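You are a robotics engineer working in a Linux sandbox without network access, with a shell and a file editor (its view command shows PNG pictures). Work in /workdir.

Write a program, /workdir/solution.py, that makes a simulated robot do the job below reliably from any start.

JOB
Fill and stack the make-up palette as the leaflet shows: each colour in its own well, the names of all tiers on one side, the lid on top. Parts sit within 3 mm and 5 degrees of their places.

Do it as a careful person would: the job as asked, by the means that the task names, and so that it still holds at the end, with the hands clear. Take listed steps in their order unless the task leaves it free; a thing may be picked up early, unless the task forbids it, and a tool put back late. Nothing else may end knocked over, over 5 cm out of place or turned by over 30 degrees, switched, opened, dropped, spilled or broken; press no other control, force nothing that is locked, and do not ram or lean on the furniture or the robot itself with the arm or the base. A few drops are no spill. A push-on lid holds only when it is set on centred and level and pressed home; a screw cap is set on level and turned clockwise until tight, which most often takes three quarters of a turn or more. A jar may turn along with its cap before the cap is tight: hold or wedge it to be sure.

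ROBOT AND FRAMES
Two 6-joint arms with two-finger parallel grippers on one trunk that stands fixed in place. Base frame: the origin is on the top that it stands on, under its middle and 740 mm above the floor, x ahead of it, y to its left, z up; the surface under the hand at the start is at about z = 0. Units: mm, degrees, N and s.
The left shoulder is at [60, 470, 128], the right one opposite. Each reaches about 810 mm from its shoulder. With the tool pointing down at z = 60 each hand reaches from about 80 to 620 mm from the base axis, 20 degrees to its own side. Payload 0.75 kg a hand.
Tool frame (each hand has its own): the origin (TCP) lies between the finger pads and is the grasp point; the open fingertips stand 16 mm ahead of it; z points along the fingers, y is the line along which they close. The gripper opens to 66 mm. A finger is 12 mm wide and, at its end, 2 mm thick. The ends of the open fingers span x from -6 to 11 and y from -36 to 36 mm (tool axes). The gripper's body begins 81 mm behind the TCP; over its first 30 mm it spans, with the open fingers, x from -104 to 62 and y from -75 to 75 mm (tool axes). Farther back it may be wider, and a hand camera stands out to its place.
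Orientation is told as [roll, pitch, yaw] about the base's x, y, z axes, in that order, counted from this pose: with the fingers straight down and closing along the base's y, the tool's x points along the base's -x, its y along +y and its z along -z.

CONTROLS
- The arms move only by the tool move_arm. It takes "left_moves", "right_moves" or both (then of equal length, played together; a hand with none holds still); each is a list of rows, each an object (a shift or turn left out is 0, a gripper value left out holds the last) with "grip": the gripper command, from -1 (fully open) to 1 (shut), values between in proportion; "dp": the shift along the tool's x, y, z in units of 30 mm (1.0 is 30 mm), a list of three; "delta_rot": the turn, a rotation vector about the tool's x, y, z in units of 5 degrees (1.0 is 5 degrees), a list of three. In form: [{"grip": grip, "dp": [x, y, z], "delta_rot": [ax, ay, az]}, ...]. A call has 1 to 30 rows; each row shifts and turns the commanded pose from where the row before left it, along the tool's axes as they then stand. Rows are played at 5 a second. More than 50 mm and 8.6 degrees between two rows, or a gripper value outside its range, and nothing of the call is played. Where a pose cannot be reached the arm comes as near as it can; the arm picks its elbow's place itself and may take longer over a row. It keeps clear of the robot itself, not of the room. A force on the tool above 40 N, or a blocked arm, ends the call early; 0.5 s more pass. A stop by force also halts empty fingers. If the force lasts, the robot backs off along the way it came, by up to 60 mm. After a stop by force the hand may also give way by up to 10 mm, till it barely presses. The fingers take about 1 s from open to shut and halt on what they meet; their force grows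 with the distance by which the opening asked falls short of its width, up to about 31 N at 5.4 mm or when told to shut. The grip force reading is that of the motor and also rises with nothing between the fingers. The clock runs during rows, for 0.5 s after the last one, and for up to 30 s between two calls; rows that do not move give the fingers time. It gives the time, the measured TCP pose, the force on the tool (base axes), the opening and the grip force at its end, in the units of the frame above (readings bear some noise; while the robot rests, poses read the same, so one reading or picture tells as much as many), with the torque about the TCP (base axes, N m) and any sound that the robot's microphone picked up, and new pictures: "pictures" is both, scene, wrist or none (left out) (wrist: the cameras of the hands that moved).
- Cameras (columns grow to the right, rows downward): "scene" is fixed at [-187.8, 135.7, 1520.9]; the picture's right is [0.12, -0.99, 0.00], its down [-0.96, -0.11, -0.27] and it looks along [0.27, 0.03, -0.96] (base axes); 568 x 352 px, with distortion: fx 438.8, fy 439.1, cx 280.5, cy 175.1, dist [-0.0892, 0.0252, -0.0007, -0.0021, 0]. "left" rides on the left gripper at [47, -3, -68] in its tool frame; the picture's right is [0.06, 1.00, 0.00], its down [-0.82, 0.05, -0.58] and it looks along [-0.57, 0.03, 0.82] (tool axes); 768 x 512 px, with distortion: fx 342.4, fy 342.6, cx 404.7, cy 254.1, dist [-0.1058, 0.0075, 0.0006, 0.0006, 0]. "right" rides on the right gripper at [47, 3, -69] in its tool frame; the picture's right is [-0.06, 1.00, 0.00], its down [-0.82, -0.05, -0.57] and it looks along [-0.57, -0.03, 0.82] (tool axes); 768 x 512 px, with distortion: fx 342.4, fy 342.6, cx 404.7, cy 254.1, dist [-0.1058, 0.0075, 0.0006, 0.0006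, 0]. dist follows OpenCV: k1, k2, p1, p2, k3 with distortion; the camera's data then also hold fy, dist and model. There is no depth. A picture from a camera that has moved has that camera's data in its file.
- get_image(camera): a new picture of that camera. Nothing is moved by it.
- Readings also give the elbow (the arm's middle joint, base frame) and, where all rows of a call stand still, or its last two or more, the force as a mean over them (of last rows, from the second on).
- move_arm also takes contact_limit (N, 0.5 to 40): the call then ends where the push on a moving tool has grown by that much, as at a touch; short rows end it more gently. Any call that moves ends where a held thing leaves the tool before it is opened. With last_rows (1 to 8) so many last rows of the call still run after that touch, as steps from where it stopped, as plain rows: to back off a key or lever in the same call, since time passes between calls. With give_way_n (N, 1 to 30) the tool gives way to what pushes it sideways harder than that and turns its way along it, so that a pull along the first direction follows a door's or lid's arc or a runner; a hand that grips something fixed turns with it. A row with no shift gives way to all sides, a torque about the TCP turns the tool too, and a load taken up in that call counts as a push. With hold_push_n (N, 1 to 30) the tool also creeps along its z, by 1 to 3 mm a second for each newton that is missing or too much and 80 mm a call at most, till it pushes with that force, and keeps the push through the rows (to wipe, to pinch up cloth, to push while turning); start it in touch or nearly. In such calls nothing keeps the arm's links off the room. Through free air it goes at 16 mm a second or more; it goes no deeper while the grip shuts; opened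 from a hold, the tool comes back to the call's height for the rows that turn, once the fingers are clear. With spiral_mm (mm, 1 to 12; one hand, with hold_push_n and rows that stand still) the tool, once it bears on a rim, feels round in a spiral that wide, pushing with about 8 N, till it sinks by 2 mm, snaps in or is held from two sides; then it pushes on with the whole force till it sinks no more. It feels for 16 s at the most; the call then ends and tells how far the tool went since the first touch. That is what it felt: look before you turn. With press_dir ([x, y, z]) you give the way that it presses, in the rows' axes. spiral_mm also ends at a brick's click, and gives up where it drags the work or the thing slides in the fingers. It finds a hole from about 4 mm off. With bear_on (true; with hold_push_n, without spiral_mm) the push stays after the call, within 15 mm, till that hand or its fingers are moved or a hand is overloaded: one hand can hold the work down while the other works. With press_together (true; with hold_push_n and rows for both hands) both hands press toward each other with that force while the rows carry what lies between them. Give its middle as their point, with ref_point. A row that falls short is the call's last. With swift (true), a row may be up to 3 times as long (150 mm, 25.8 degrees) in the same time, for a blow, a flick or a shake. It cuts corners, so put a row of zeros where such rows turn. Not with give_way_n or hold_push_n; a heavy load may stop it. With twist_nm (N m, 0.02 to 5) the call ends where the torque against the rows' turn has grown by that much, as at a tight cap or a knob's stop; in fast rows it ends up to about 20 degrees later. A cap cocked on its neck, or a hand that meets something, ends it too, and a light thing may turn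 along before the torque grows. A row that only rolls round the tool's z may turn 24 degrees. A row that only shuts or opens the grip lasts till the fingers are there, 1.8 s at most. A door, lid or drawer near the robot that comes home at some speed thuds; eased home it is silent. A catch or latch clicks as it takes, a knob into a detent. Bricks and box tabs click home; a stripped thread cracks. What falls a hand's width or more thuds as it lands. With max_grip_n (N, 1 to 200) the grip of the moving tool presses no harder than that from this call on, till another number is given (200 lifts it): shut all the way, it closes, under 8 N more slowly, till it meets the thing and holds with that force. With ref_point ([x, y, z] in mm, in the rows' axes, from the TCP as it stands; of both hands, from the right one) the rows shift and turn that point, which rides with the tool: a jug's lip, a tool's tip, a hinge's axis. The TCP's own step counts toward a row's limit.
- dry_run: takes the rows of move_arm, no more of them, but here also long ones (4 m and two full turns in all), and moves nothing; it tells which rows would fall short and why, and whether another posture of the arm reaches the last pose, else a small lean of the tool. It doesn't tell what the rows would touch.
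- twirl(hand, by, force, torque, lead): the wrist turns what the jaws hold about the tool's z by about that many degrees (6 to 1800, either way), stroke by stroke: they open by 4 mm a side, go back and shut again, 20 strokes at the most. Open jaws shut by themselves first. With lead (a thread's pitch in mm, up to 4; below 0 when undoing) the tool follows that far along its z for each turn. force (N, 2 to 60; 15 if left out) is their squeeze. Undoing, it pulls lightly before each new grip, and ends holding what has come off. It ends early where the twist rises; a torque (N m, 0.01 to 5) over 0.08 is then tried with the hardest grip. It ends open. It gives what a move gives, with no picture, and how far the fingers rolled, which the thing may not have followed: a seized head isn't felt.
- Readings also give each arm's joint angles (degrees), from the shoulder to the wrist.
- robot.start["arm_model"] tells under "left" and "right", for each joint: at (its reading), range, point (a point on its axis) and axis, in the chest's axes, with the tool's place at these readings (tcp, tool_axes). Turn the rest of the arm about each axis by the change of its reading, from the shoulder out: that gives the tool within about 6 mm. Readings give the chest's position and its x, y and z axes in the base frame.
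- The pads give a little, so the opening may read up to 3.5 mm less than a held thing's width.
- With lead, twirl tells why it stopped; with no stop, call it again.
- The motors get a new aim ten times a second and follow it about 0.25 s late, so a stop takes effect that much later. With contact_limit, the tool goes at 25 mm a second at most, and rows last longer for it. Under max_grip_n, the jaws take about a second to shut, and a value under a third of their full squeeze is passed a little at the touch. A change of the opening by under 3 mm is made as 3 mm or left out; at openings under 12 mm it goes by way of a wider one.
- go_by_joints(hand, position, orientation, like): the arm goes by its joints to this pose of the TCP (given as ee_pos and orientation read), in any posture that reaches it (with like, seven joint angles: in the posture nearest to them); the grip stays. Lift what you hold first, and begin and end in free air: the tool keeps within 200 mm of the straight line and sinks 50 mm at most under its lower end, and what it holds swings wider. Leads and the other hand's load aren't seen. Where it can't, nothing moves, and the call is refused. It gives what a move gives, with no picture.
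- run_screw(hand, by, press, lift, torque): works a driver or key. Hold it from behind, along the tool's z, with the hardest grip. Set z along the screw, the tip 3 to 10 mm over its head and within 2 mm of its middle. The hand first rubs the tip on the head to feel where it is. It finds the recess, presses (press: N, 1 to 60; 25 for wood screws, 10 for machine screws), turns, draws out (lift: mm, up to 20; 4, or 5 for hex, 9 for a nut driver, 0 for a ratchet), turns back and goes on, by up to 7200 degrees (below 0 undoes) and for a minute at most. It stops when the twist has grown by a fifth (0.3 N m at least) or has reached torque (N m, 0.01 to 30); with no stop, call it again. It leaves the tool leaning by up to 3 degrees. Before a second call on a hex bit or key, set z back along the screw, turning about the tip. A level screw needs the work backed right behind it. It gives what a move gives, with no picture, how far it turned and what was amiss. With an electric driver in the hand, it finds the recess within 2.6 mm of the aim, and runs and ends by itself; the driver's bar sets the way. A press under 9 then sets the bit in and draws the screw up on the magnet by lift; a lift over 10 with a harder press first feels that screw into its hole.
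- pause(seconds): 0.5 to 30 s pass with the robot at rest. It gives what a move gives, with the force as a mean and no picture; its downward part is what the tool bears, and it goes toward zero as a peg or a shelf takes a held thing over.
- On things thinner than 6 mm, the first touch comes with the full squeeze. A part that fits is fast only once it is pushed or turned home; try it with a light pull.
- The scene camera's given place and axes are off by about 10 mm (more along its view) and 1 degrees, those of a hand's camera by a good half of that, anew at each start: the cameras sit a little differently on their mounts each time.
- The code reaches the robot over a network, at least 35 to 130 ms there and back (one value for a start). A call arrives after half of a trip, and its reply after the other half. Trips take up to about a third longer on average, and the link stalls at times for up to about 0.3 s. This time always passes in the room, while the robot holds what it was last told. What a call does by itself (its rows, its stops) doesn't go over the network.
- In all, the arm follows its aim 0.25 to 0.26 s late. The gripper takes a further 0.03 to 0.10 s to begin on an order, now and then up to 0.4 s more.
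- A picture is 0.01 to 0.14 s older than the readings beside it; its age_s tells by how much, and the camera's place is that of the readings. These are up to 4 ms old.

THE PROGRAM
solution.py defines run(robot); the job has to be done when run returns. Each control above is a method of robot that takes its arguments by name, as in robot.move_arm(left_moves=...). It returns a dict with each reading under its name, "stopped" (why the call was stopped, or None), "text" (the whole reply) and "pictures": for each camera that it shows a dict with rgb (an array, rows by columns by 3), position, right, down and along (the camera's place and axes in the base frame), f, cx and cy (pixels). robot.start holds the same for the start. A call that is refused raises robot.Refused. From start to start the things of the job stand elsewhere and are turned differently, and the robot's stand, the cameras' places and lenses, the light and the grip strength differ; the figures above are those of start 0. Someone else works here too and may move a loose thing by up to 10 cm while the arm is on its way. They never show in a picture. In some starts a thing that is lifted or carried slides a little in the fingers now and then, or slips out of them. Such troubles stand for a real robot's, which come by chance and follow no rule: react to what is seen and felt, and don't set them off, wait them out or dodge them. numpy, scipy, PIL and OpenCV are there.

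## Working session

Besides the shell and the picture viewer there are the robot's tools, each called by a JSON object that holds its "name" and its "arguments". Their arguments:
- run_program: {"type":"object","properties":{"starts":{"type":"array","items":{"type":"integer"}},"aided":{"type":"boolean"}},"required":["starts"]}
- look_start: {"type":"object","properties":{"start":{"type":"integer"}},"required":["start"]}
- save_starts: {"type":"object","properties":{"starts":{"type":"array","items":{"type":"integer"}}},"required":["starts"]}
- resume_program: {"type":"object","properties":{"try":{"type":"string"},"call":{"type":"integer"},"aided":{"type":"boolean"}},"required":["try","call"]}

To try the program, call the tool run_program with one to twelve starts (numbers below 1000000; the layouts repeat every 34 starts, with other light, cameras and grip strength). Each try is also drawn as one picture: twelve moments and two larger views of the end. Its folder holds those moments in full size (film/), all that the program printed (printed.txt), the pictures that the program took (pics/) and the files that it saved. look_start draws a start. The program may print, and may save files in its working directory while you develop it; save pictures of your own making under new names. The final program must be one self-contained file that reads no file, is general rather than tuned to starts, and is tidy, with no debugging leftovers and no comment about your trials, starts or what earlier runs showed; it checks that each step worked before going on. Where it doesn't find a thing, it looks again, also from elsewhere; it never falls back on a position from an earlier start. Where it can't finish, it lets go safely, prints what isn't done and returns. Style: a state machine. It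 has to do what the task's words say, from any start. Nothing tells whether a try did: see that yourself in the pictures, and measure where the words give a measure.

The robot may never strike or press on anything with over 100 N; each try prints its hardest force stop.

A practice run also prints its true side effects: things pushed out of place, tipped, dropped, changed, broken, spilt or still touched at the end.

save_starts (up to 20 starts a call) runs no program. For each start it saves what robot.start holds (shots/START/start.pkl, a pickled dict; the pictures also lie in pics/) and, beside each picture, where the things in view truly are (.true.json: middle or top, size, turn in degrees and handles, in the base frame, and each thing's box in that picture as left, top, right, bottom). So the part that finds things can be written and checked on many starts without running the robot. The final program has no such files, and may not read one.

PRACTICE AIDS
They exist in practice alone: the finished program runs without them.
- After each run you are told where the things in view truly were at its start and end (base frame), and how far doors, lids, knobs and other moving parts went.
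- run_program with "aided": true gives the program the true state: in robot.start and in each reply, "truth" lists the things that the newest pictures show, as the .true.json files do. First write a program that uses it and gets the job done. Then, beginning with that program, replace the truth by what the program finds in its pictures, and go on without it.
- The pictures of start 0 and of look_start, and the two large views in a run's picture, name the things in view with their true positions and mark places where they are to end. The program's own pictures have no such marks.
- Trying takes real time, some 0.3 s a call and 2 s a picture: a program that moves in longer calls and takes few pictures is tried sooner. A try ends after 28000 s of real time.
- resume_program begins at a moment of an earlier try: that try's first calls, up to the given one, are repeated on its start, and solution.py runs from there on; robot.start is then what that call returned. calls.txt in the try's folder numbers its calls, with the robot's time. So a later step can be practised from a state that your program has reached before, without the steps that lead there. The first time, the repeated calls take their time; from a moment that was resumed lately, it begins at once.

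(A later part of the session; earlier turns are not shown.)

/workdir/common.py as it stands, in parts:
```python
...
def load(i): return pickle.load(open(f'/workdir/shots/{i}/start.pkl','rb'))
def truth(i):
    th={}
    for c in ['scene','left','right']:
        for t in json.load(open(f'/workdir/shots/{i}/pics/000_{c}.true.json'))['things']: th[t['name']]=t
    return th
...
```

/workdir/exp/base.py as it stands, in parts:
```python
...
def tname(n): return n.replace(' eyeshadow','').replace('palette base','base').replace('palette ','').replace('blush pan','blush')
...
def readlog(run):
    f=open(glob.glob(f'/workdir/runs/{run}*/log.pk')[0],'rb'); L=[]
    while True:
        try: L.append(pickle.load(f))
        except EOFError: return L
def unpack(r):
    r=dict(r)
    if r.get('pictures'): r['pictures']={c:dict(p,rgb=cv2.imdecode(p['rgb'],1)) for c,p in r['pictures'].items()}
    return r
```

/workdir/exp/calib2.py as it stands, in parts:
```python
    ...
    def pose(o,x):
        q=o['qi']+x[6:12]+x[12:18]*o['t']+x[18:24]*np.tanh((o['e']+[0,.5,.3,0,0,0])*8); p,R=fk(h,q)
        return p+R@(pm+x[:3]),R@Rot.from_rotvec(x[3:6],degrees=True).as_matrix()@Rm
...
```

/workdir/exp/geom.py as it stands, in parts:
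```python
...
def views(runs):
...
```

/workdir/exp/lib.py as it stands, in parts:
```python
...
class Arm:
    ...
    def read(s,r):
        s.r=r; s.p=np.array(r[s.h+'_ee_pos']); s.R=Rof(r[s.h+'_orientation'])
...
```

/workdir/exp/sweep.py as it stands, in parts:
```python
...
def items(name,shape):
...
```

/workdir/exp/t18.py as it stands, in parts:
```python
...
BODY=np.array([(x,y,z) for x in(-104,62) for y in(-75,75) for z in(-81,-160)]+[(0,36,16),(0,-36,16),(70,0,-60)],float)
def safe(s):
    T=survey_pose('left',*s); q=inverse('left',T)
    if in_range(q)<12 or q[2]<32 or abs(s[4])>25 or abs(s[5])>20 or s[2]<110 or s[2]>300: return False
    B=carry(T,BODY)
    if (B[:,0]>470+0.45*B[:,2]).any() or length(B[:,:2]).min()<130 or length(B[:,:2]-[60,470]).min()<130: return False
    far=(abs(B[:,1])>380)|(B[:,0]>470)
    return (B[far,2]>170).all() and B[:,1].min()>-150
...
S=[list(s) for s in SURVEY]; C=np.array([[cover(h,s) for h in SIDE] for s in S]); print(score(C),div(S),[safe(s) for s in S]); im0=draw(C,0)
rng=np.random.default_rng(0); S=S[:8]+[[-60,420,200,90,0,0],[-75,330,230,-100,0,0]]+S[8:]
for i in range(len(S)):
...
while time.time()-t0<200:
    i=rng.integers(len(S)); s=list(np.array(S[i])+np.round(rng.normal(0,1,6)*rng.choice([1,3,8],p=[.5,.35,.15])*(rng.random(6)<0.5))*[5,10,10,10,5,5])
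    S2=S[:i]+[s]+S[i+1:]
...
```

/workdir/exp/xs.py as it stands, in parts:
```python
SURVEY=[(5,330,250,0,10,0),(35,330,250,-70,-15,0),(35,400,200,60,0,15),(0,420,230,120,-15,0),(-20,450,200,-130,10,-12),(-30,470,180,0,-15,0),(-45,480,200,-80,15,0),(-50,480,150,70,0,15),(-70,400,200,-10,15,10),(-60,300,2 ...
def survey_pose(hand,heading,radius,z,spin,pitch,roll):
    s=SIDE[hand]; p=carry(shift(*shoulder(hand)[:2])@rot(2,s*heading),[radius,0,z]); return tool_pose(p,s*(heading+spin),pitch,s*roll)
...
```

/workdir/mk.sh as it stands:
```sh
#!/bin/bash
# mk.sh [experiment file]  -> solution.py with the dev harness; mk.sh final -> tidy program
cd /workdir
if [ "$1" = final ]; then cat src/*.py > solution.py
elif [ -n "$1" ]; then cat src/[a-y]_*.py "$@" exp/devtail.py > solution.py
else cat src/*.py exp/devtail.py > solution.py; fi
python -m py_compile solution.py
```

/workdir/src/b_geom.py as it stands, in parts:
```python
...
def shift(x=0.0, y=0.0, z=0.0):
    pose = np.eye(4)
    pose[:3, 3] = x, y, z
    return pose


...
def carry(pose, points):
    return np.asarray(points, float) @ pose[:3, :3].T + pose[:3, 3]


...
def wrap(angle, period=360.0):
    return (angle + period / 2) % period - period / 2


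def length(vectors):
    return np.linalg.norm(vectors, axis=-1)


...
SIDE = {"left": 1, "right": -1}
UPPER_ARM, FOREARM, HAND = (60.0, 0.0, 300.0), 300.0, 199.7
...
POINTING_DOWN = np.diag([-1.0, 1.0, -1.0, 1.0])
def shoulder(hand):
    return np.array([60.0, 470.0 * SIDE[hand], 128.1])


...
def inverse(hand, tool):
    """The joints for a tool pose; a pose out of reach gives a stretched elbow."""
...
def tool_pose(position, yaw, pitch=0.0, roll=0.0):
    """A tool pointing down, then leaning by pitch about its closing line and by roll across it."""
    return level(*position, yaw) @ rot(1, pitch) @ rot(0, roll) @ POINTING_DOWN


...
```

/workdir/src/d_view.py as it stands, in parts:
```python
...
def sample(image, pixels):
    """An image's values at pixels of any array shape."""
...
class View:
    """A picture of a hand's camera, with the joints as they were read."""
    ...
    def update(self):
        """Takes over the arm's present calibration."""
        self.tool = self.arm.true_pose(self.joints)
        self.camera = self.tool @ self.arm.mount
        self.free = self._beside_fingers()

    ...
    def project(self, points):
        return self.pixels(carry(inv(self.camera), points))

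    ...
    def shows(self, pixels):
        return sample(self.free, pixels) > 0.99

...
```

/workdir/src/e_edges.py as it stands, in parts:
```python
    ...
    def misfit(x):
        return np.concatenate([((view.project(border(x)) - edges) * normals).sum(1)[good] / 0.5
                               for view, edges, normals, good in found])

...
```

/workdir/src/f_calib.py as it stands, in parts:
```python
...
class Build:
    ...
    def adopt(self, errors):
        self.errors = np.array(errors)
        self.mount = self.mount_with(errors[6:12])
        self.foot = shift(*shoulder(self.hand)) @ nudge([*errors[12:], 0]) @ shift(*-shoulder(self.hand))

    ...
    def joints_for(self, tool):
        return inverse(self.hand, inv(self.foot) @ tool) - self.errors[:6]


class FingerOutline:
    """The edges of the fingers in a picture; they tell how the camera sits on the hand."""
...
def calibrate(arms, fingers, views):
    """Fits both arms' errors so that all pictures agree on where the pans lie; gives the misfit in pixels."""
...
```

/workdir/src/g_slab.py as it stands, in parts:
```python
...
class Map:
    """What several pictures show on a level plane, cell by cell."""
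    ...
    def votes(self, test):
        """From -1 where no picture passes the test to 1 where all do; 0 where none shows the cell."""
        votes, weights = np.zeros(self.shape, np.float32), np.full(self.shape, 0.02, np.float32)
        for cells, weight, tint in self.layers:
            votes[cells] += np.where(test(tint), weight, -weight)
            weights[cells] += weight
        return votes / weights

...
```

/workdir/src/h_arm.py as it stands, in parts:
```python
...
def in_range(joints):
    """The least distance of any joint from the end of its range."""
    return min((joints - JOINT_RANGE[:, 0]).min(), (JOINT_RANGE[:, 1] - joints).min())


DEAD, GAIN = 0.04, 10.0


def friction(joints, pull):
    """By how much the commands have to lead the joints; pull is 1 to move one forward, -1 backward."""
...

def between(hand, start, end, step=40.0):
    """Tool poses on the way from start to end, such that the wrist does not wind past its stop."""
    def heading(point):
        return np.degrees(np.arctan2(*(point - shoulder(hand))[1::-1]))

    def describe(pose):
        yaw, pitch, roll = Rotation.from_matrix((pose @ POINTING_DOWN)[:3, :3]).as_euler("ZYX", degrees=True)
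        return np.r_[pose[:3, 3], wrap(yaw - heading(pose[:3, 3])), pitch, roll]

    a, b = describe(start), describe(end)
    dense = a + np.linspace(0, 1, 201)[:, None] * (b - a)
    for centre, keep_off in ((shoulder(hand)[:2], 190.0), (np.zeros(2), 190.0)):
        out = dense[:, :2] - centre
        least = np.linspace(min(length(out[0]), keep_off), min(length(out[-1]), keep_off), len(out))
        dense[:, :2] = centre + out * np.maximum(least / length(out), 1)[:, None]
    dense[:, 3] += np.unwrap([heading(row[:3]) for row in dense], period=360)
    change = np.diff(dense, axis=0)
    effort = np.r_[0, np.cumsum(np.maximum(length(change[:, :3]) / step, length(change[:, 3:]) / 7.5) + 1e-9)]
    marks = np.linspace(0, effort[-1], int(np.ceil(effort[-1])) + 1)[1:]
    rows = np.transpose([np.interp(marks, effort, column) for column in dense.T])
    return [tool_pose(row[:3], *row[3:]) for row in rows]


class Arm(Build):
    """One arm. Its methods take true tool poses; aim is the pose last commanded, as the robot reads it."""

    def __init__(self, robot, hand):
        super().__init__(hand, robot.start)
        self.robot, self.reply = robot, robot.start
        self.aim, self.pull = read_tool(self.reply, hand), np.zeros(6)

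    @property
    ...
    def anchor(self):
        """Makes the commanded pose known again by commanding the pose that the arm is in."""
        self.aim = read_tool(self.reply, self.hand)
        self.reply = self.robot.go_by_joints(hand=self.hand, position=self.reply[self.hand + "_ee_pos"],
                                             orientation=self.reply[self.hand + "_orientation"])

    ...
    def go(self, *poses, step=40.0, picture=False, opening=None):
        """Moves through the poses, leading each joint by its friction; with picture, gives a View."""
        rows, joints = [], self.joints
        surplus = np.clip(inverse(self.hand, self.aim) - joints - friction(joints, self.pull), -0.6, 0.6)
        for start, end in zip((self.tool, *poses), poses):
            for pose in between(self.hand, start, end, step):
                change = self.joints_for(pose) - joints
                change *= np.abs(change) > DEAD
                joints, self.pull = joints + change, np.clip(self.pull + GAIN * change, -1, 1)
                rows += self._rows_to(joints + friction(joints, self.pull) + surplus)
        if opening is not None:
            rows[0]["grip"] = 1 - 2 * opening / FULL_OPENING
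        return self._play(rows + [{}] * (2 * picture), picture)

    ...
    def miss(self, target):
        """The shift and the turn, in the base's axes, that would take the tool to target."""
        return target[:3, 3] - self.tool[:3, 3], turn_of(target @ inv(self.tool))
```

View /workdir/v/m.png

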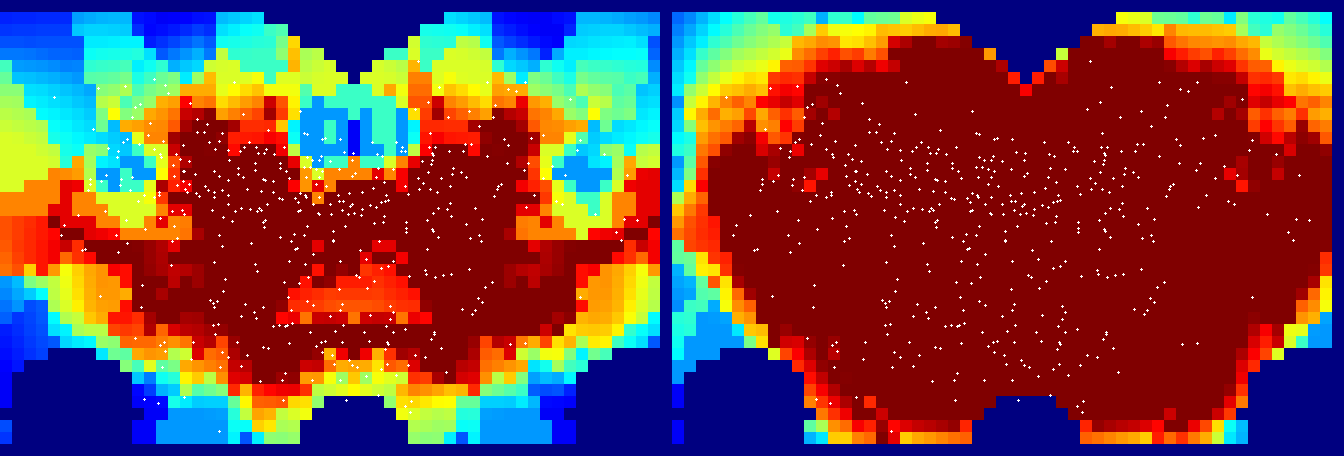

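```bash
cd /workdir/exp; python - <<'E'
s=open('t18.py').read()
s=s.replace("S=S[:8]+[[-60,420,200,90,0,0],[-75,330,230,-100,0,0]]+S[8:]","S=[[-45,380,110,-120,0,0],[-60,520,110,100,0,0],[-55,480,110,-20,0,0],[-35,330,120,50,0,0]]+[list(s) for s in [(-15, 450, 290, -60, 25, 15), (10, 210, 210, -80, -25, 5), (-15, 320, 260, -120, 25, -10), (-15, 490, 280, 140, 25, -20), (-30, 540, 250, -150, 25, 0), (-45, 570, 230, 40, -25, 5), (-60, 600, 170, -90, 10, 20), (-75, 510, 250, 70, 25, -10), (-35, 240, 230, -30, 25, 5), (-65, 180, 140, 10, 15, 20),(-35, 240, 200, 90, -25, -10), (-60, 620, 200, 0, -25, -15)]]")
s=s.replace("i=rng.integers(len(S));","i=rng.integers(4,len(S));").replace("or abs(s[4])>25","or abs(s[3])>150 or s[1]<240 or s[1]>580 or abs(s[4])>20").replace("abs(s[5])>20","abs(s[5])>15").replace("<200:","<120:")
s+='''
Q=[survey_pose('left',*s) for s in S]; park=survey_pose('left',10,260,260,0,0,0)
D=np.array([[len(between('left',a,b)) for b in [park]+Q] for a in [park]+Q]); o=list(range(17))+[0]
for k in range(20000):
    i,j=sorted(rng.integers(1,17,2)); n=o[:i]+o[i:j+1][::-1]+o[j+1:]
    if D[n[:-1],n[1:]].sum()<=D[o[:-1],o[1:]].sum()+(k<15000)*2: o=n
print(D[o[:-1],o[1:]].sum(),[tuple(int(x) for x in S[i-1]) for i in o[1:-1]])
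for a,b in zip(o,o[1:]):
    P_=between('left',([park]+Q)[a],([park]+Q)[b]); print(round(min(in_range(inverse('left',T)) for T in P_)),round(min(length(carry(T,BODY)[:,:2]).min() for T in P_)),round(max((carry(T,BODY)@[1,0,-.45]).max() for T in P_)),end='; ')
'''
open('t18.py','w').write(s)
E
timeout 400 python -u t18.py
```

```text
3.9100909702279703 0.265147553901836 [np.True_, np.True_, np.True_, np.True_, np.True_, np.False_, np.True_, np.True_, np.True_, np.True_, np.True_, np.False_, np.True_, np.True_]
4.465638539560204 0.4433149134153545
[(-45, 380, 110, -120, 0, 0), (-60, 520, 110, 100, 0, 0), (-55, 480, 110, -20, 0, 0), (-35, 330, 120, 50, 0, 0), (-25, 410, 240, -40, 20, 5), (15, 240, 220, -80, -20, 0), (-10, 240, 220, -120, 20, 0), (-10, 510, 290, -150, 20, -15), (-35, 580, 220, -150, 20, 0), (-55, 580, 220, 20, -20, 0), (-65, 580, 180, -100, 20, 10), (-75, 520, 260, 80, 20, -10), (-35, 240, 250, -20, 20, 10), (-75, 250, 240, 110, 20, 0), (-25, 380, 250, 80, -20, 0), (-65, 580, 190, -40, -20, 5)]
122 [(-25, 380, 250, 80, -20, 0), (-35, 330, 120, 50, 0, 0), (-75, 250, 240, 110, 20, 0), (-60, 520, 110, 100, 0, 0), (-75, 520, 260, 80, 20, -10), (-55, 580, 220, 20, -20, 0), (-55, 480, 110, -20, 0, 0), (-65, 580, 190, -40, -20, 5), (-45, 380, 110, -120, 0, 0), (-65, 580, 180, -100, 20, 10), (-35, 580, 220, -150, 20, 0), (-10, 510, 290, -150, 20, -15), (-10, 240, 220, -120, 20, 0), (-25, 410, 240, -40, 20, 5), (-35, 240, 250, -20, 20, 10), (15, 240, 220, -80, -20, 0)]
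31 381 343; 36 348 360; 34 207 332; 33 193 362; 17 151 334; -6 169 344; 32 256 358; 32 221 321; 37 200 325; 23 137 307; 19 171 451; 17 397 465; 25 367 434; 13 343 418; 15 300 384; 22 322 242; 28 505 278; 
```

```bash
cd /workdir; python - <<'E'
s=open('src/h_arm.py').read()
a=s.index('def between('); b=s.index('class Arm(')
s=s[:a]+'''def between(hand, start, end, step=40.0):
    """Tool poses from start to end. The wrist goes straight, but round the arm's foot and the pole."""
    def heading(points):
        return np.degrees(np.arctan2(*(points - shoulder(hand)[:2]).T[::-1]))

    def describe(pose):
        yaw, pitch, roll = Rotation.from_matrix((pose @ POINTING_DOWN)[:3, :3]).as_euler("ZYX", degrees=True)
        wrist = carry(pose, [0, 0, -HAND])[:2]
        return np.r_[wrist, pose[2, 3], wrap(yaw - heading(wrist)), pitch, roll]

    dense = np.linspace(describe(start), describe(end), 201)
    for centre in (shoulder(hand)[:2], np.zeros(2)):
        out = dense[:, :2] - centre
        least = np.linspace(*np.minimum(length(out[[0, -1]]), 200.0), len(out))
        dense[:, :2] = centre + out * np.maximum(least / length(out), 1)[:, None]
    dense[:, 3] += np.unwrap(heading(dense[:, :2]), period=360)
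    change = np.diff(dense, axis=0)
    effort = np.r_[0, np.cumsum(np.maximum(length(change[:, :3]) / step, length(change[:, 3:]) / 7.5) + 1e-9)]
    marks = np.linspace(0, effort[-1], int(np.ceil(effort[-1])) + 1)[1:]
    poses = [tool_pose(row[:3], *row[3:]) for row in np.transpose([np.interp(marks, effort, c) for c in dense.T])]
    return [shift(*HAND * pose[:2, 2]) @ pose for pose in poses]


'''+s[b:]
s=s.replace('''DEAD, GAIN = 0.04, 10.0


''','').replace('''                change = self.joints_for(pose) - joints
                change *= np.abs(change) > DEAD
                joints, self.pull = joints + change, np.clip(self.pull + GAIN * change, -1, 1)
''','''                before, joints = joints, self.joints_for(pose)
                self.pull = np.clip(self.pull + 5 * (joints - before), -1, 1)
''')
open('src/h_arm.py','w').write(s)
s=open('exp/xs.py').read()
s='SURVEY=[(-25, 380, 250, 80, -20, 0), (-35, 330, 120, 50, 0, 0), (-75, 250, 240, 110, 20, 0), (-60, 520, 110, 100, 0, 0), (-75, 520, 260, 80, 20, -10), (-55, 580, 220, 20, -20, 0), (-55, 480, 110, -20, 0, 0), (-65, 580, 190, -40, -20, 5), (-45, 380, 110, -120, 0, 0), (-65, 580, 180, -100, 20, 10), (-35, 580, 220, -150, 20, 0), (-10, 510, 290, -150, 20, -15), (-10, 240, 220, -120, 20, 0), (-25, 410, 240, -40, 20, 5), (-35, 240, 250, -20, 20, 10), (15, 240, 220, -80, -20, 0)]\n'+s.split('\n',1)[1]
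open('exp/xs.py','w').write(s)
E
cat > exp/x6.py <<'E'
def run(robot):
    arms={h:Arm(robot,h) for h in SIDE}
    for a in arms.values():
        a.anchor(); a.go(survey_pose(a.hand,10,260,260,0,0,0),opening=66)
    for a in arms.values():
        for s in SURVEY:
            T=survey_pose(a.hand,*s); a.go(T,picture=True); m=a.miss(T)[0]
            if length(m)>6: print('miss',a.hand,s,m)
        a.go(survey_pose(a.hand,10,260,260,0,0,0))
E
./mk.sh exp/xs.py exp/x6.py; cd exp; python - <<'E'
from base import *
exec(open('xs.py').read().split('def setup')[0])
BODY=np.array([(x,y,z) for x in(-104,62) for y in(-75,75) for z in(-81,-160)]+[(0,36,16),(0,-36,16),(70,0,-60)],float)
Q=[survey_pose('left',*s) for s in [(10,260,260,0,0,0)]+SURVEY+[(10,260,260,0,0,0)]]
for a,b in zip(Q,Q[1:]):
    P_=between('left',a,b); print(round(min(in_range(inverse('left',T)) for T in P_)),round(min(length(carry(T,BODY)[:,:2]).min() for T in P_)),round(max((carry(T,BODY)@[1,0,-.45]).max() for T in P_)),round(abs(P_[-1]-b).max(),5),end='; ')
E
```

```text
31 381 344 0.0; 36 348 365 0.0; 34 207 318 0.0; 33 193 362 0.0; 17 151 339 0.0; 13 165 344 0.0; 31 249 350 0.0; 32 221 326 0.0; 38 183 322 0.0; 23 137 308 0.0; 19 171 451 0.0; 17 408 465 0.0; 24 367 436 0.0; 13 349 418 0.0; 15 300 384 0.0; 21 313 244 0.0; 28 507 281 0.0; 
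```

{"name": "run_program", "arguments": {"starts": [3,6,7,8,10,11,12,13], "aided": true}}

```text
start 3: the program ran to its end; ended at 92 s after 38 calls; force stops 0; side effects: none; picture: runs/015_start3/film.png
truly, at the start (base frame, mm): palette base middle [221.0, 118.0, 11.0], turned -5.0 degrees; pink blush pan middle [350.0, 35.0, 5.0], turned 27.0 degrees; beige blush pan middle [425.0, 81.0, 5.0], turned -172.0 degrees; orange blush pan middle [501.0, 333.0, 5.0], turned -143.0 degrees; pink palette tier middle [258.0, 502.0, 11.0], turned -75.0 degrees; yellow eyeshadow pan middle [648.0, -108.0, 6.0], turned -7.0 degrees; orange eyeshadow pan middle [265.0, 217.0, 6.0], turned 107.0 degrees; red eyeshadow pan middle [403.0, -202.0, 6.0], turned 69.0 degrees; brown eyeshadow pan middle [237.0, 355.0, 6.0], turned -171.0 degrees; teal palette tier middle [355.0, 410.0, 11.0], turned -90.0 degrees; silver eyeshadow pan middle [554.0, -157.0, 6.0], turned -122.0 degrees; green eyeshadow pan middle [137.0, 223.0, 6.0], turned 128.0 degrees; blue eyeshadow pan middle [567.0, -102.0, 6.0], turned -54.0 degrees; purple eyeshadow pan middle [454.0, 184.0, 6.0], turned 168.0 degrees; black eyeshadow pan middle [504.0, 116.0, 6.0], turned -41.0 degrees; white palette tier middle [175.0, -177.0, 11.0], turned 145.0 degrees
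truly, at the end (base frame, mm): palette base middle [221.0, 118.0, 11.0], turned -5.0 degrees; pink blush pan middle [350.0, 35.0, 5.0], turned 27.0 degrees; beige blush pan middle [425.0, 81.0, 5.0], turned -172.0 degrees; orange blush pan middle [501.0, 333.0, 5.0], turned -143.0 degrees; pink palette tier middle [258.0, 502.0, 11.0], turned -75.0 degrees; cream eyeshadow pan middle [477.0, 473.0, 6.0], turned 172.0 degrees; yellow eyeshadow pan middle [648.0, -108.0, 6.0], turned -7.0 degrees; orange eyeshadow pan middle [265.0, 217.0, 6.0], turned 107.0 degrees; red eyeshadow pan middle [403.0, -202.0, 6.0], turned 69.0 degrees; brown eyeshadow pan middle [237.0, 355.0, 6.0], turned -171.0 degrees; teal palette tier middle [355.0, 410.0, 11.0], turned -90.0 degrees; silver eyeshadow pan middle [554.0, -157.0, 6.0], turned -122.0 degrees; green eyeshadow pan middle [137.0, 223.0, 6.0], turned 128.0 degrees; blue eyeshadow pan middle [567.0, -102.0, 6.0], turned -54.0 degrees; purple eyeshadow pan middle [454.0, 184.0, 6.0], turned 168.0 degrees; black eyeshadow pan middle [504.0, 116.0, 6.0], turned -41.0 degrees
calls 38 real 75
miss right (-55, 580, 220, 20, -20, 0) [-1.13  1.71  8.  ]

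start 6: the program ran to its end; ended at 96 s after 38 calls; force stops 0; side effects: none; picture: runs/015_start6/film.png
truly, at the start (base frame, mm): palette base middle [197.0, -57.0, 11.0], turned -132.0 degrees; pink blush pan middle [347.0, -42.0, 5.0], turned 74.0 degrees; beige blush pan middle [483.0, 2.0, 5.0], turned -1.0 degrees; orange blush pan middle [367.0, -131.0, 5.0], turned 98.0 degrees; pink palette tier middle [178.0, 222.0, 11.0], turned 119.0 degrees; cream eyeshadow pan middle [465.0, 284.0, 6.0], turned 64.0 degrees; yellow eyeshadow pan middle [280.0, -231.0, 6.0], turned -57.0 degrees; orange eyeshadow pan middle [344.0, 378.0, 6.0], turned 42.0 degrees; red eyeshadow pan middle [498.0, -182.0, 6.0], turned -80.0 degrees; brown eyeshadow pan middle [409.0, 68.0, 6.0], turned 42.0 degrees; teal palette tier middle [376.0, 195.0, 11.0], turned -175.0 degrees; silver eyeshadow pan middle [406.0, 6.0, 6.0], turned 120.0 degrees; green eyeshadow pan middle [420.0, 124.0, 6.0], turned 136.0 degrees; blue eyeshadow pan middle [348.0, -212.0, 6.0], turned 164.0 degrees; purple eyeshadow pan middle [551.0, 261.0, 6.0], turned -45.0 degrees; black eyeshadow pan middle [354.0, 122.0, 6.0], turned 133.0 degrees
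truly, at the end (base frame, mm): palette base middle [197.0, -57.0, 11.0], turned -132.0 degrees; pink blush pan middle [347.0, -42.0, 5.0], turned 74.0 degrees; beige blush pan middle [483.0, 2.0, 5.0], turned -1.0 degrees; orange blush pan middle [367.0, -131.0, 5.0], turned 98.0 degrees; pink palette tier middle [178.0, 222.0, 11.0], turned 119.0 degrees; cream eyeshadow pan middle [465.0, 284.0, 6.0], turned 64.0 degrees; yellow eyeshadow pan middle [280.0, -231.0, 6.0], turned -57.0 degrees; orange eyeshadow pan middle [344.0, 378.0, 6.0], turned 42.0 degrees; red eyeshadow pan middle [498.0, -182.0, 6.0], turned -80.0 degrees; brown eyeshadow pan middle [409.0, 68.0, 6.0], turned 42.0 degrees; teal palette tier middle [376.0, 195.0, 11.0], turned -175.0 degrees; silver eyeshadow pan middle [406.0, 6.0, 6.0], turned 120.0 degrees; green eyeshadow pan middle [420.0, 124.0, 6.0], turned 136.0 degrees; blue eyeshadow pan middle [348.0, -212.0, 6.0], turned 164.0 degrees; purple eyeshadow pan middle [551.0, 261.0, 6.0], turned -45.0 degrees; black eyeshadow pan middle [354.0, 122.0, 6.0], turned 133.0 degrees
calls 38 real 78
miss left (-60, 520, 110, 100, 0, 0) [-4.4  -1.83  5.3 ]
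miss left (-35, 580, 220, -150, 20, 0) [ 0.91 -2.47  6.8 ]
miss left (-25, 410, 240, -40, 20, 5) [-5.21 -1.17  5.1 ]
miss right (-65, 580, 190, -40, -20, 5) [-2.08  2.86  5.3 ]

start 7: the program ran to its end; ended at 95 s after 38 calls; force stops 0; side effects: none; picture: runs/015_start7/film.png
truly, at the start (base frame, mm): palette base middle [320.0, -37.0, 11.0], turned -92.0 degrees; pink blush pan middle [347.0, 105.0, 5.0], turned -81.0 degrees; beige blush pan middle [498.0, -85.0, 5.0], turned 141.0 degrees; orange blush pan middle [447.0, 135.0, 5.0], turned 162.0 degrees; pink palette tier middle [255.0, 187.0, 11.0], turned 97.0 degrees; cream eyeshadow pan middle [530.0, 249.0, 6.0], turned 66.0 degrees; yellow eyeshadow pan middle [301.0, -193.0, 6.0], turned 101.0 degrees; orange eyeshadow pan middle [115.0, 156.0, 6.0], turned 155.0 degrees; red eyeshadow pan middle [455.0, -187.0, 6.0], turned 111.0 degrees; brown eyeshadow pan middle [230.0, -66.0, 6.0], turned 34.0 degrees; teal palette tier middle [345.0, 258.0, 11.0], turned -90.0 degrees; silver eyeshadow pan middle [350.0, -445.0, 6.0], turned 48.0 degrees; green eyeshadow pan middle [172.0, 62.0, 6.0], turned -86.0 degrees; blue eyeshadow pan middle [391.0, -12.0, 6.0], turned -130.0 degrees; purple eyeshadow pan middle [440.0, 46.0, 6.0], turned -151.0 degrees; black eyeshadow pan middle [415.0, -338.0, 6.0], turned 46.0 degrees
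truly, at the end (base frame, mm): palette base middle [320.0, -37.0, 11.0], turned -92.0 degrees; pink blush pan middle [347.0, 105.0, 5.0], turned -81.0 degrees; beige blush pan middle [498.0, -85.0, 5.0], turned 141.0 degrees; orange blush pan middle [447.0, 135.0, 5.0], turned 162.0 degrees; pink palette tier middle [255.0, 187.0, 11.0], turned 97.0 degrees; cream eyeshadow pan middle [530.0, 249.0, 6.0], turned 66.0 degrees; yellow eyeshadow pan middle [301.0, -193.0, 6.0], turned 101.0 degrees; orange eyeshadow pan middle [115.0, 156.0, 6.0], turned 155.0 degrees; red eyeshadow pan middle [455.0, -187.0, 6.0], turned 111.0 degrees; brown eyeshadow pan middle [230.0, -66.0, 6.0], turned 34.0 degrees; teal palette tier middle [345.0, 258.0, 11.0], turned -90.0 degrees; silver eyeshadow pan middle [350.0, -445.0, 6.0], turned 48.0 degrees; green eyeshadow pan middle [172.0, 62.0, 6.0], turned -86.0 degrees; blue eyeshadow pan middle [391.0, -12.0, 6.0], turned -130.0 degrees; purple eyeshadow pan middle [440.0, 46.0, 6.0], turned -151.0 degrees; black eyeshadow pan middle [415.0, -338.0, 6.0], turned 46.0 degrees
calls 38 real 79

start 8: the program ran to its end; ended at 95 s after 38 calls; force stops 0; side effects: none; picture: runs/015_start8/film.png
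truly, at the start (base frame, mm): palette base middle [283.0, 30.0, 11.0], turned 85.0 degrees; pink blush pan middle [465.0, 53.0, 5.0], turned 49.0 degrees; beige blush pan middle [475.0, 301.0, 5.0], turned -91.0 degrees; orange blush pan middle [371.0, 150.0, 5.0], turned -12.0 degrees; pink palette tier middle [125.0, 288.0, 11.0], turned 26.0 degrees; cream eyeshadow pan middle [116.0, 23.0, 6.0], turned -86.0 degrees; yellow eyeshadow pan middle [554.0, -232.0, 6.0], turned -156.0 degrees; orange eyeshadow pan middle [424.0, 349.0, 6.0], turned 128.0 degrees; red eyeshadow pan middle [82.0, 118.0, 6.0], turned -56.0 degrees; brown eyeshadow pan middle [425.0, -301.0, 6.0], turned 52.0 degrees; teal palette tier middle [281.0, 299.0, 11.0], turned -92.0 degrees; silver eyeshadow pan middle [363.0, -438.0, 6.0], turned 145.0 degrees; green eyeshadow pan middle [373.0, 14.0, 6.0], turned -162.0 degrees; blue eyeshadow pan middle [255.0, -377.0, 6.0], turned 62.0 degrees; purple eyeshadow pan middle [196.0, 73.0, 6.0], turned 32.0 degrees; black eyeshadow pan middle [196.0, -66.0, 6.0], turned -179.0 degrees
truly, at the end (base frame, mm): palette base middle [283.0, 30.0, 11.0], turned 85.0 degrees; pink blush pan middle [465.0, 53.0, 5.0], turned 49.0 degrees; beige blush pan middle [475.0, 301.0, 5.0], turned -91.0 degrees; orange blush pan middle [371.0, 150.0, 5.0], turned -12.0 degrees; pink palette tier middle [125.0, 288.0, 11.0], turned 26.0 degrees; cream eyeshadow pan middle [116.0, 23.0, 6.0], turned -86.0 degrees; yellow eyeshadow pan middle [554.0, -232.0, 6.0], turned -156.0 degrees; orange eyeshadow pan middle [424.0, 349.0, 6.0], turned 128.0 degrees; red eyeshadow pan middle [82.0, 118.0, 6.0], turned -56.0 degrees; brown eyeshadow pan middle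 [425.0, -301.0, 6.0], turned 52.0 degrees; teal palette tier middle [281.0, 299.0, 11.0], turned -92.0 degrees; silver eyeshadow pan middle [363.0, -438.0, 6.0], turned 145.0 degrees; green eyeshadow pan middle [373.0, 14.0, 6.0], turned -162.0 degrees; blue eyeshadow pan middle [255.0, -377.0, 6.0], turned 62.0 degrees; purple eyeshadow pan middle [196.0, 73.0, 6.0], turned 32.0 degrees; black eyeshadow pan middle [196.0, -66.0, 6.0], turned -179.0 degrees
calls 38 real 79

start 10: the program ran to its end; ended at 93 s after 38 calls; force stops 0; side effects: none; picture: runs/015_start10/film.png
truly, at the start (base frame, mm): palette base middle [213.0, -37.0, 11.0], turned 6.0 degrees; pink blush pan middle [410.0, -347.0, 5.0], turned -86.0 degrees; beige blush pan middle [476.0, -129.0, 5.0], turned 19.0 degrees; orange blush pan middle [192.0, -134.0, 5.0], turned 43.0 degrees; pink palette tier middle [257.0, 228.0, 11.0], turned -100.0 degrees; cream eyeshadow pan middle [384.0, -450.0, 6.0], turned 148.0 degrees; yellow eyeshadow pan middle [226.0, -198.0, 6.0], turned 39.0 degrees; orange eyeshadow pan middle [565.0, 90.0, 6.0], turned 63.0 degrees; red eyeshadow pan middle [496.0, 16.0, 6.0], turned 157.0 degrees; brown eyeshadow pan middle [326.0, 67.0, 6.0], turned -13.0 degrees; teal palette tier middle [415.0, 178.0, 11.0], turned -108.0 degrees; silver eyeshadow pan middle [177.0, -285.0, 6.0], turned 21.0 degrees; green eyeshadow pan middle [353.0, -194.0, 6.0], turned 98.0 degrees; blue eyeshadow pan middle [493.0, -417.0, 6.0], turned -91.0 degrees; purple eyeshadow pan middle [380.0, -49.0, 6.0], turned -164.0 degrees; black eyeshadow pan middle [334.0, -122.0, 6.0], turned 121.0 degrees
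truly, at the end (base frame, mm): palette base middle [213.0, -37.0, 11.0], turned 6.0 degrees; pink blush pan middle [410.0, -347.0, 5.0], turned -86.0 degrees; beige blush pan middle [476.0, -129.0, 5.0], turned 19.0 degrees; orange blush pan middle [192.0, -134.0, 5.0], turned 43.0 degrees; pink palette tier middle [257.0, 228.0, 11.0], turned -100.0 degrees; cream eyeshadow pan middle [384.0, -450.0, 6.0], turned 148.0 degrees; yellow eyeshadow pan middle [226.0, -198.0, 6.0], turned 39.0 degrees; orange eyeshadow pan middle [565.0, 90.0, 6.0], turned 63.0 degrees; red eyeshadow pan middle [496.0, 16.0, 6.0], turned 157.0 degrees; brown eyeshadow pan middle [326.0, 67.0, 6.0], turned -13.0 degrees; teal palette tier middle [415.0, 178.0, 11.0], turned -108.0 degrees; silver eyeshadow pan middle [177.0, -285.0, 6.0], turned 21.0 degrees; green eyeshadow pan middle [353.0, -194.0, 6.0], turned 98.0 degrees; blue eyeshadow pan middle [493.0, -417.0, 6.0], turned -91.0 degrees; purple eyeshadow pan middle [380.0, -49.0, 6.0], turned -164.0 degrees; black eyeshadow pan middle [334.0, -122.0, 6.0], turned 121.0 degrees
calls 38 real 85
miss left (-60, 520, 110, 100, 0, 0) [ 2.3  -6.13 -2.8 ]
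miss right (-60, 520, 110, 100, 0, 0) [-4.8   3.63  1.8 ]
miss right (-45, 380, 110, -120, 0, 0) [-4.4 -3.  -3.7]

start 11: the program ran to its end; ended at 97 s after 38 calls; force stops 0; side effects: none; picture: runs/015_start11/film.png
truly, at the start (base frame, mm): palette base middle [329.0, 53.0, 11.0], turned -94.0 degrees; pink blush pan middle [513.0, -31.0, 5.0], turned 80.0 degrees; beige blush pan middle [477.0, 164.0, 5.0], turned -175.0 degrees; orange blush pan middle [571.0, 365.0, 5.0], turned -169.0 degrees; pink palette tier middle [163.0, 284.0, 11.0], turned 83.0 degrees; cream eyeshadow pan middle [142.0, 33.0, 6.0], turned 122.0 degrees; yellow eyeshadow pan middle [416.0, -58.0, 6.0], turned -68.0 degrees; orange eyeshadow pan middle [398.0, 93.0, 6.0], turned 27.0 degrees; red eyeshadow pan middle [238.0, 151.0, 6.0], turned -111.0 degrees; brown eyeshadow pan middle [201.0, -85.0, 6.0], turned 58.0 degrees; teal palette tier middle [386.0, 301.0, 11.0], turned -85.0 degrees; silver eyeshadow pan middle [482.0, -131.0, 6.0], turned -108.0 degrees; green eyeshadow pan middle [501.0, 231.0, 6.0], turned -61.0 degrees; blue eyeshadow pan middle [597.0, -270.0, 6.0], turned 17.0 degrees; purple eyeshadow pan middle [332.0, 453.0, 6.0], turned -91.0 degrees; black eyeshadow pan middle [410.0, 3.0, 6.0], turned -81.0 degrees
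truly, at the end (base frame, mm): palette base middle [329.0, 53.0, 11.0], turned -94.0 degrees; pink blush pan middle [513.0, -31.0, 5.0], turned 80.0 degrees; beige blush pan middle [477.0, 164.0, 5.0], turned -175.0 degrees; orange blush pan middle [571.0, 365.0, 5.0], turned -169.0 degrees; pink palette tier middle [163.0, 284.0, 11.0], turned 83.0 degrees; cream eyeshadow pan middle [142.0, 33.0, 6.0], turned 122.0 degrees; yellow eyeshadow pan middle [416.0, -58.0, 6.0], turned -68.0 degrees; orange eyeshadow pan middle [398.0, 93.0, 6.0], turned 27.0 degrees; red eyeshadow pan middle [238.0, 151.0, 6.0], turned -111.0 degrees; brown eyeshadow pan middle [201.0, -85.0, 6.0], turned 58.0 degrees; teal palette tier middle [386.0, 301.0, 11.0], turned -85.0 degrees; silver eyeshadow pan middle [482.0, -131.0, 6.0], turned -108.0 degrees; green eyeshadow pan middle [501.0, 231.0, 6.0], turned -61.0 degrees; blue eyeshadow pan middle [597.0, -270.0, 6.0], turned 17.0 degrees; purple eyeshadow pan middle [332.0, 453.0, 6.0], turned -91.0 degrees; black eyeshadow pan middle [410.0, 3.0, 6.0], turned -81.0 degrees
calls 38 real 80

start 12: the program ran to its end; ended at 96 s after 38 calls; force stops 0; side effects: none; picture: runs/015_start12/film.png
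truly, at the start (base frame, mm): palette base middle [364.0, 56.0, 11.0], turned -90.0 degrees; pink blush pan middle [244.0, 235.0, 5.0], turned 56.0 degrees; beige blush pan middle [465.0, 283.0, 5.0], turned -161.0 degrees; orange blush pan middle [481.0, 40.0, 5.0], turned 175.0 degrees; pink palette tier middle [241.0, 433.0, 11.0], turned 98.0 degrees; cream eyeshadow pan middle [299.0, -119.0, 6.0], turned -127.0 degrees; yellow eyeshadow pan middle [463.0, -179.0, 6.0], turned 27.0 degrees; orange eyeshadow pan middle [493.0, 133.0, 6.0], turned -162.0 degrees; red eyeshadow pan middle [380.0, -87.0, 6.0], turned 26.0 degrees; brown eyeshadow pan middle [595.0, 310.0, 6.0], turned -78.0 degrees; teal palette tier middle [377.0, 309.0, 11.0], turned -90.0 degrees; silver eyeshadow pan middle [411.0, -160.0, 6.0], turned -111.0 degrees; green eyeshadow pan middle [116.0, 120.0, 6.0], turned -92.0 degrees; blue eyeshadow pan middle [169.0, 142.0, 6.0], turned -109.0 degrees; purple eyeshadow pan middle [503.0, 410.0, 6.0], turned 110.0 degrees; black eyeshadow pan middle [288.0, -9.0, 6.0], turned -46.0 degrees
truly, at the end (base frame, mm): palette base middle [364.0, 56.0, 11.0], turned -90.0 degrees; pink blush pan middle [244.0, 235.0, 5.0], turned 56.0 degrees; beige blush pan middle [465.0, 283.0, 5.0], turned -161.0 degrees; orange blush pan middle [481.0, 40.0, 5.0], turned 175.0 degrees; pink palette tier middle [241.0, 433.0, 11.0], turned 98.0 degrees; cream eyeshadow pan middle [299.0, -119.0, 6.0], turned -127.0 degrees; yellow eyeshadow pan middle [463.0, -179.0, 6.0], turned 27.0 degrees; orange eyeshadow pan middle [493.0, 133.0, 6.0], turned -162.0 degrees; red eyeshadow pan middle [380.0, -87.0, 6.0], turned 26.0 degrees; brown eyeshadow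 pan middle [595.0, 310.0, 6.0], turned -78.0 degrees; teal palette tier middle [377.0, 309.0, 11.0], turned -90.0 degrees; silver eyeshadow pan middle [411.0, -160.0, 6.0], turned -111.0 degrees; green eyeshadow pan middle [116.0, 120.0, 6.0], turned -92.0 degrees; blue eyeshadow pan middle [169.0, 142.0, 6.0], turned -109.0 degrees; purple eyeshadow pan middle [503.0, 410.0, 6.0], turned 110.0 degrees; black eyeshadow pan middle [288.0, -9.0, 6.0], turned -46.0 degrees
calls 38 real 78

start 13: the program ran to its end; ended at 90 s after 38 calls; force stops 0; side effects: none; picture: runs/015_start13/film.png
truly, at the start (base frame, mm): palette base middle [149.0, 226.0, 11.0], turned -66.0 degrees; pink blush pan middle [440.0, 247.0, 5.0], turned 1.0 degrees; beige blush pan middle [359.0, 100.0, 5.0], turned -142.0 degrees; orange blush pan middle [534.0, 434.0, 5.0], turned 29.0 degrees; pink palette tier middle [271.0, 370.0, 11.0], turned -93.0 degrees; cream eyeshadow pan middle [186.0, 364.0, 6.0], turned -43.0 degrees; yellow eyeshadow pan middle [124.0, -70.0, 6.0], turned -14.0 degrees; orange eyeshadow pan middle [391.0, 459.0, 6.0], turned 70.0 degrees; red eyeshadow pan middle [392.0, 10.0, 6.0], turned 143.0 degrees; brown eyeshadow pan middle [248.0, 228.0, 6.0], turned -100.0 degrees; teal palette tier middle [450.0, 542.0, 11.0], turned 3.0 degrees; silver eyeshadow pan middle [425.0, -54.0, 6.0], turned 129.0 degrees; green eyeshadow pan middle [298.0, 161.0, 6.0], turned 84.0 degrees; blue eyeshadow pan middle [352.0, 295.0, 6.0], turned 87.0 degrees; purple eyeshadow pan middle [383.0, 379.0, 6.0], turned -155.0 degrees; black eyeshadow pan middle [278.0, 91.0, 6.0], turned 155.0 degrees
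truly, at the end (base frame, mm): palette base middle [149.0, 226.0, 11.0], turned -66.0 degrees; pink blush pan middle [440.0, 247.0, 5.0], turned 1.0 degrees; beige blush pan middle [359.0, 100.0, 5.0], turned -142.0 degrees; orange blush pan middle [534.0, 434.0, 5.0], turned 29.0 degrees; pink palette tier middle [271.0, 370.0, 11.0], turned -93.0 degrees; cream eyeshadow pan middle [186.0, 364.0, 6.0], turned -43.0 degrees; yellow eyeshadow pan middle [124.0, -70.0, 6.0], turned -14.0 degrees; orange eyeshadow pan middle [391.0, 459.0, 6.0], turned 70.0 degrees; red eyeshadow pan middle [392.0, 10.0, 6.0], turned 143.0 degrees; brown eyeshadow pan middle [248.0, 228.0, 6.0], turned -100.0 degrees; teal palette tier middle [450.0, 542.0, 11.0], turned 3.0 degrees; silver eyeshadow pan middle [425.0, -54.0, 6.0], turned 129.0 degrees; green eyeshadow pan middle [298.0, 161.0, 6.0], turned 84.0 degrees; blue eyeshadow pan middle [352.0, 295.0, 6.0], turned 87.0 degrees; purple eyeshadow pan middle [383.0, 379.0, 6.0], turned -155.0 degrees; black eyeshadow pan middle [278.0, 91.0, 6.0], turned 155.0 degrees
calls 38 real 78
```

```bash
cd /workdir/exp; cat >> base.py <<'E'
import os
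def surveyed(s,run='015',redo=False):
    L=readlog(f'{run}_start{s}'+'/'*0) if False else [x for x in _log(f'/workdir/runs/{run}_start{s}/log.pk')]
    class R: start=unpack(L[0][2])
    arms={h:Arm(R,h) for h in SIDE}; views=[]; T=dict(truth(s%34)); T={tname(n):t for n,t in T.items()}
    for n,k,r in L[1:]:
        for t in r.get('truth',[]): T[tname(t['name'])]=t
        for h in r.get('pictures') or (): 
            if h in SIDE: views.append(View(arms[h],unpack(r)))
    f=f'/workdir/v/err{s}.pkl'
    if os.path.exists(f) and not redo:
        for h,e in pickle.load(open(f,'rb')).items(): arms[h].adopt(e)
        for v in views: v.update()
    else:
        fingers=[]
        for a in arms.values():
            V=[v for v in views if v.arm is a]; F=max((FingerOutline(v) for v in V[:4]),key=lambda f:f.quality); e=a.errors; e[6:12]=F.change; a.adopt(e); fingers.append(F)
        for v in views: v.update()
        e=calibrate(list(arms.values()),fingers,views)
        for (h,a),F in zip(arms.items(),fingers): print(s,h,len(e[h]),np.percentile(e[h],[50,90,100]),'F',F.quality.round(2),np.sqrt((F.misfit(a.errors[6:12])**2).mean()).round(2),a.errors)
        pickle.dump({h:a.errors for h,a in arms.items()},open(f,'wb'))
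    return arms,views,T
def _log(p):
    f=open(p,'rb')
    while True:
        try: yield pickle.load(f)
        except EOFError: return
STARTS=[3,6,7,8,10,11,12,13]
def top(views,T,z,hx,hy,s=4):
    X,Y=np.meshgrid(np.arange(-hx,hx,1/s),np.arange(hy,-hy,-1/s)); P=carry(T,np.stack([X,Y,X*0+z],-1))
    return [(sample(v.rgb,v.project(P))[...,::-1]*(0.3+0.7*v.shows(v.project(P))[...,None])).astype(np.uint8) for v in views]
E
cat > t19.py <<'E'
from base import *
for s in STARTS:
    t0=time.time(); arms,views,T=surveyed(s,redo=True); print('time',time.time()-t0)
    if s==3:
        ch=Map(views,5); cv2.imwrite('../v/m.png',cv2.resize(((ch.votes(is_wood)+1)*127).astype(np.uint8).T[::-1,::-1],None,fx=2,fy=2))
E
python t19.py
```

```text
3 left 76 [0.31 0.64 1.52] F 0.99 0.21 [-0.03 -0.05 -0.24  0.2  -0.03 -4.32  2.44 -1.14 -1.26  0.24  0.32 -0.27  0.47 -0.96 -0.35  0.08  0.07]
3 right 49 [0.32 0.66 0.83] F 0.99 0.18 [ 0.64  0.18 -0.46 -2.22 -0.22  1.49  0.32  5.03 -5.02 -0.43 -0.14 -0.33 -0.69  1.   -0.41 -0.18 -0.08]
time 8.802577018737793
6 left 64 [  0.46   0.83 229.24] F 0.99 0.18 [-0.19 -0.47  0.61  1.72  1.41 -1.75 -2.11  9.59 -4.    0.47  0.27  0.28  1.74 -2.78  0.39  0.09  0.23]
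6 right 56 [0.33 0.82 1.56] F 0.99 0.17 [ 1.92 -0.34 -0.31 -5.19 -0.08 -2.2  -9.04 -1.24  7.35 -0.41 -0.24  0.23 -1.85  2.55  0.01 -0.09  0.71]
time 9.273128509521484
7 left 59 [0.37 0.86 2.5 ] F 0.97 0.27 [-0.56 -0.34  0.    2.63 -0.8   0.01 -7.39 -3.43 13.69 -0.31  0.55  0.13 -1.05  0.4  -0.61  0.2   0.22]
7 right 63 [0.34 0.68 2.27] F 0.99 0.16 [-0.48 -0.38 -0.13  2.69 -1.12 -4.42  6.83  6.09 -9.95  0.49 -0.13 -0.17  0.87 -0.59 -0.97  0.36  0.31]
time 8.706395626068115
8 left 43 [0.28 0.6  0.89] F 0.99 0.16 [-1.31 -0.33 -0.53  3.67 -0.51 -1.78  6.61  4.17 -8.55  0.24  0.43 -0.2  -1.5  -1.63 -1.48  0.17  0.44]
8 right 64 [    0.28     0.99 25848.59] F 0.99 0.2 [-0.14  0.16 -0.28 -0.26  1.16  0.58  5.    0.82 -1.05  0.35 -0.1   0.66  1.44  1.71 -0.78  0.03 -0.11]
time 7.973634243011475
10 left 44 [0.44 0.89 3.  ] F 0.99 0.19 [ 2.25  0.35 -0.25 -7.13  1.59  1.19  3.49 -5.04 -9.    0.39  0.01 -0.12  2.34  3.08 -0.65 -0.51 -0.14]
10 right 66 [0.33 0.73 1.71] F 0.99 0.17 [ 0.15 -0.09  0.06 -0.7   0.66 -0.82 -4.01  1.14  1.91  0.01  0.36 -0.02 -2.18 -2.87 -0.19 -0.14 -0.03]
time 8.700139284133911
11 left 61 [0.36 0.75 1.57] F 0.99 0.2 [ 0.15  0.16  0.05 -0.02 -1.3  -1.22 -1.34  2.16 -1.89 -0.3   0.31  0.04 -0.37  1.43  0.61  0.02 -0.24]
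11 right 52 [0.45 0.84 1.75] F 0.99 0.22 [-0.49  0.23 -0.1   2.28 -1.85  0.8  -6.29 -4.25  4.87  0.24  0.15  0.36  0.26 -1.52  0.11 -0.04 -0.32]
time 8.509941816329956
12 left 74 [0.37 0.87 2.12] F 0.99 0.23 [-0.   -0.07  0.23 -1.72 -1.32  1.08  2.23 -3.02  5.14 -0.59 -0.32  0.05 -1.12  1.48  0.3  -0.23 -0.04]
12 right 47 [  0.41   0.69 257.6 ] F 0.99 0.17 [-1.11 -0.09  0.16  1.48  2.14 -3.45  3.84  3.39 -7.45 -0.2  -0.08  0.45  1.25 -1.15 -0.88  0.14  0.07]
time 8.331974267959595
13 left 79 [0.32 0.83 2.01] F 0.99 0.21 [-0.16 -0.26 -0.35  0.12  1.37  0.46  0.07  3.84 -0.53  0.13 -0.03  0.03 -0.38  0.05 -0.86  0.1   0.24]
13 right 37 [   0.37    1.12 1334.36] F 0.99 0.15 [-0.36 -0.25  0.5   0.72  0.94 -0.7   0.5   3.45 -6.57 -0.16  0.33  0.36  0.53 -0.11  0.6   0.33  0.15]
time 8.80021047592163
```

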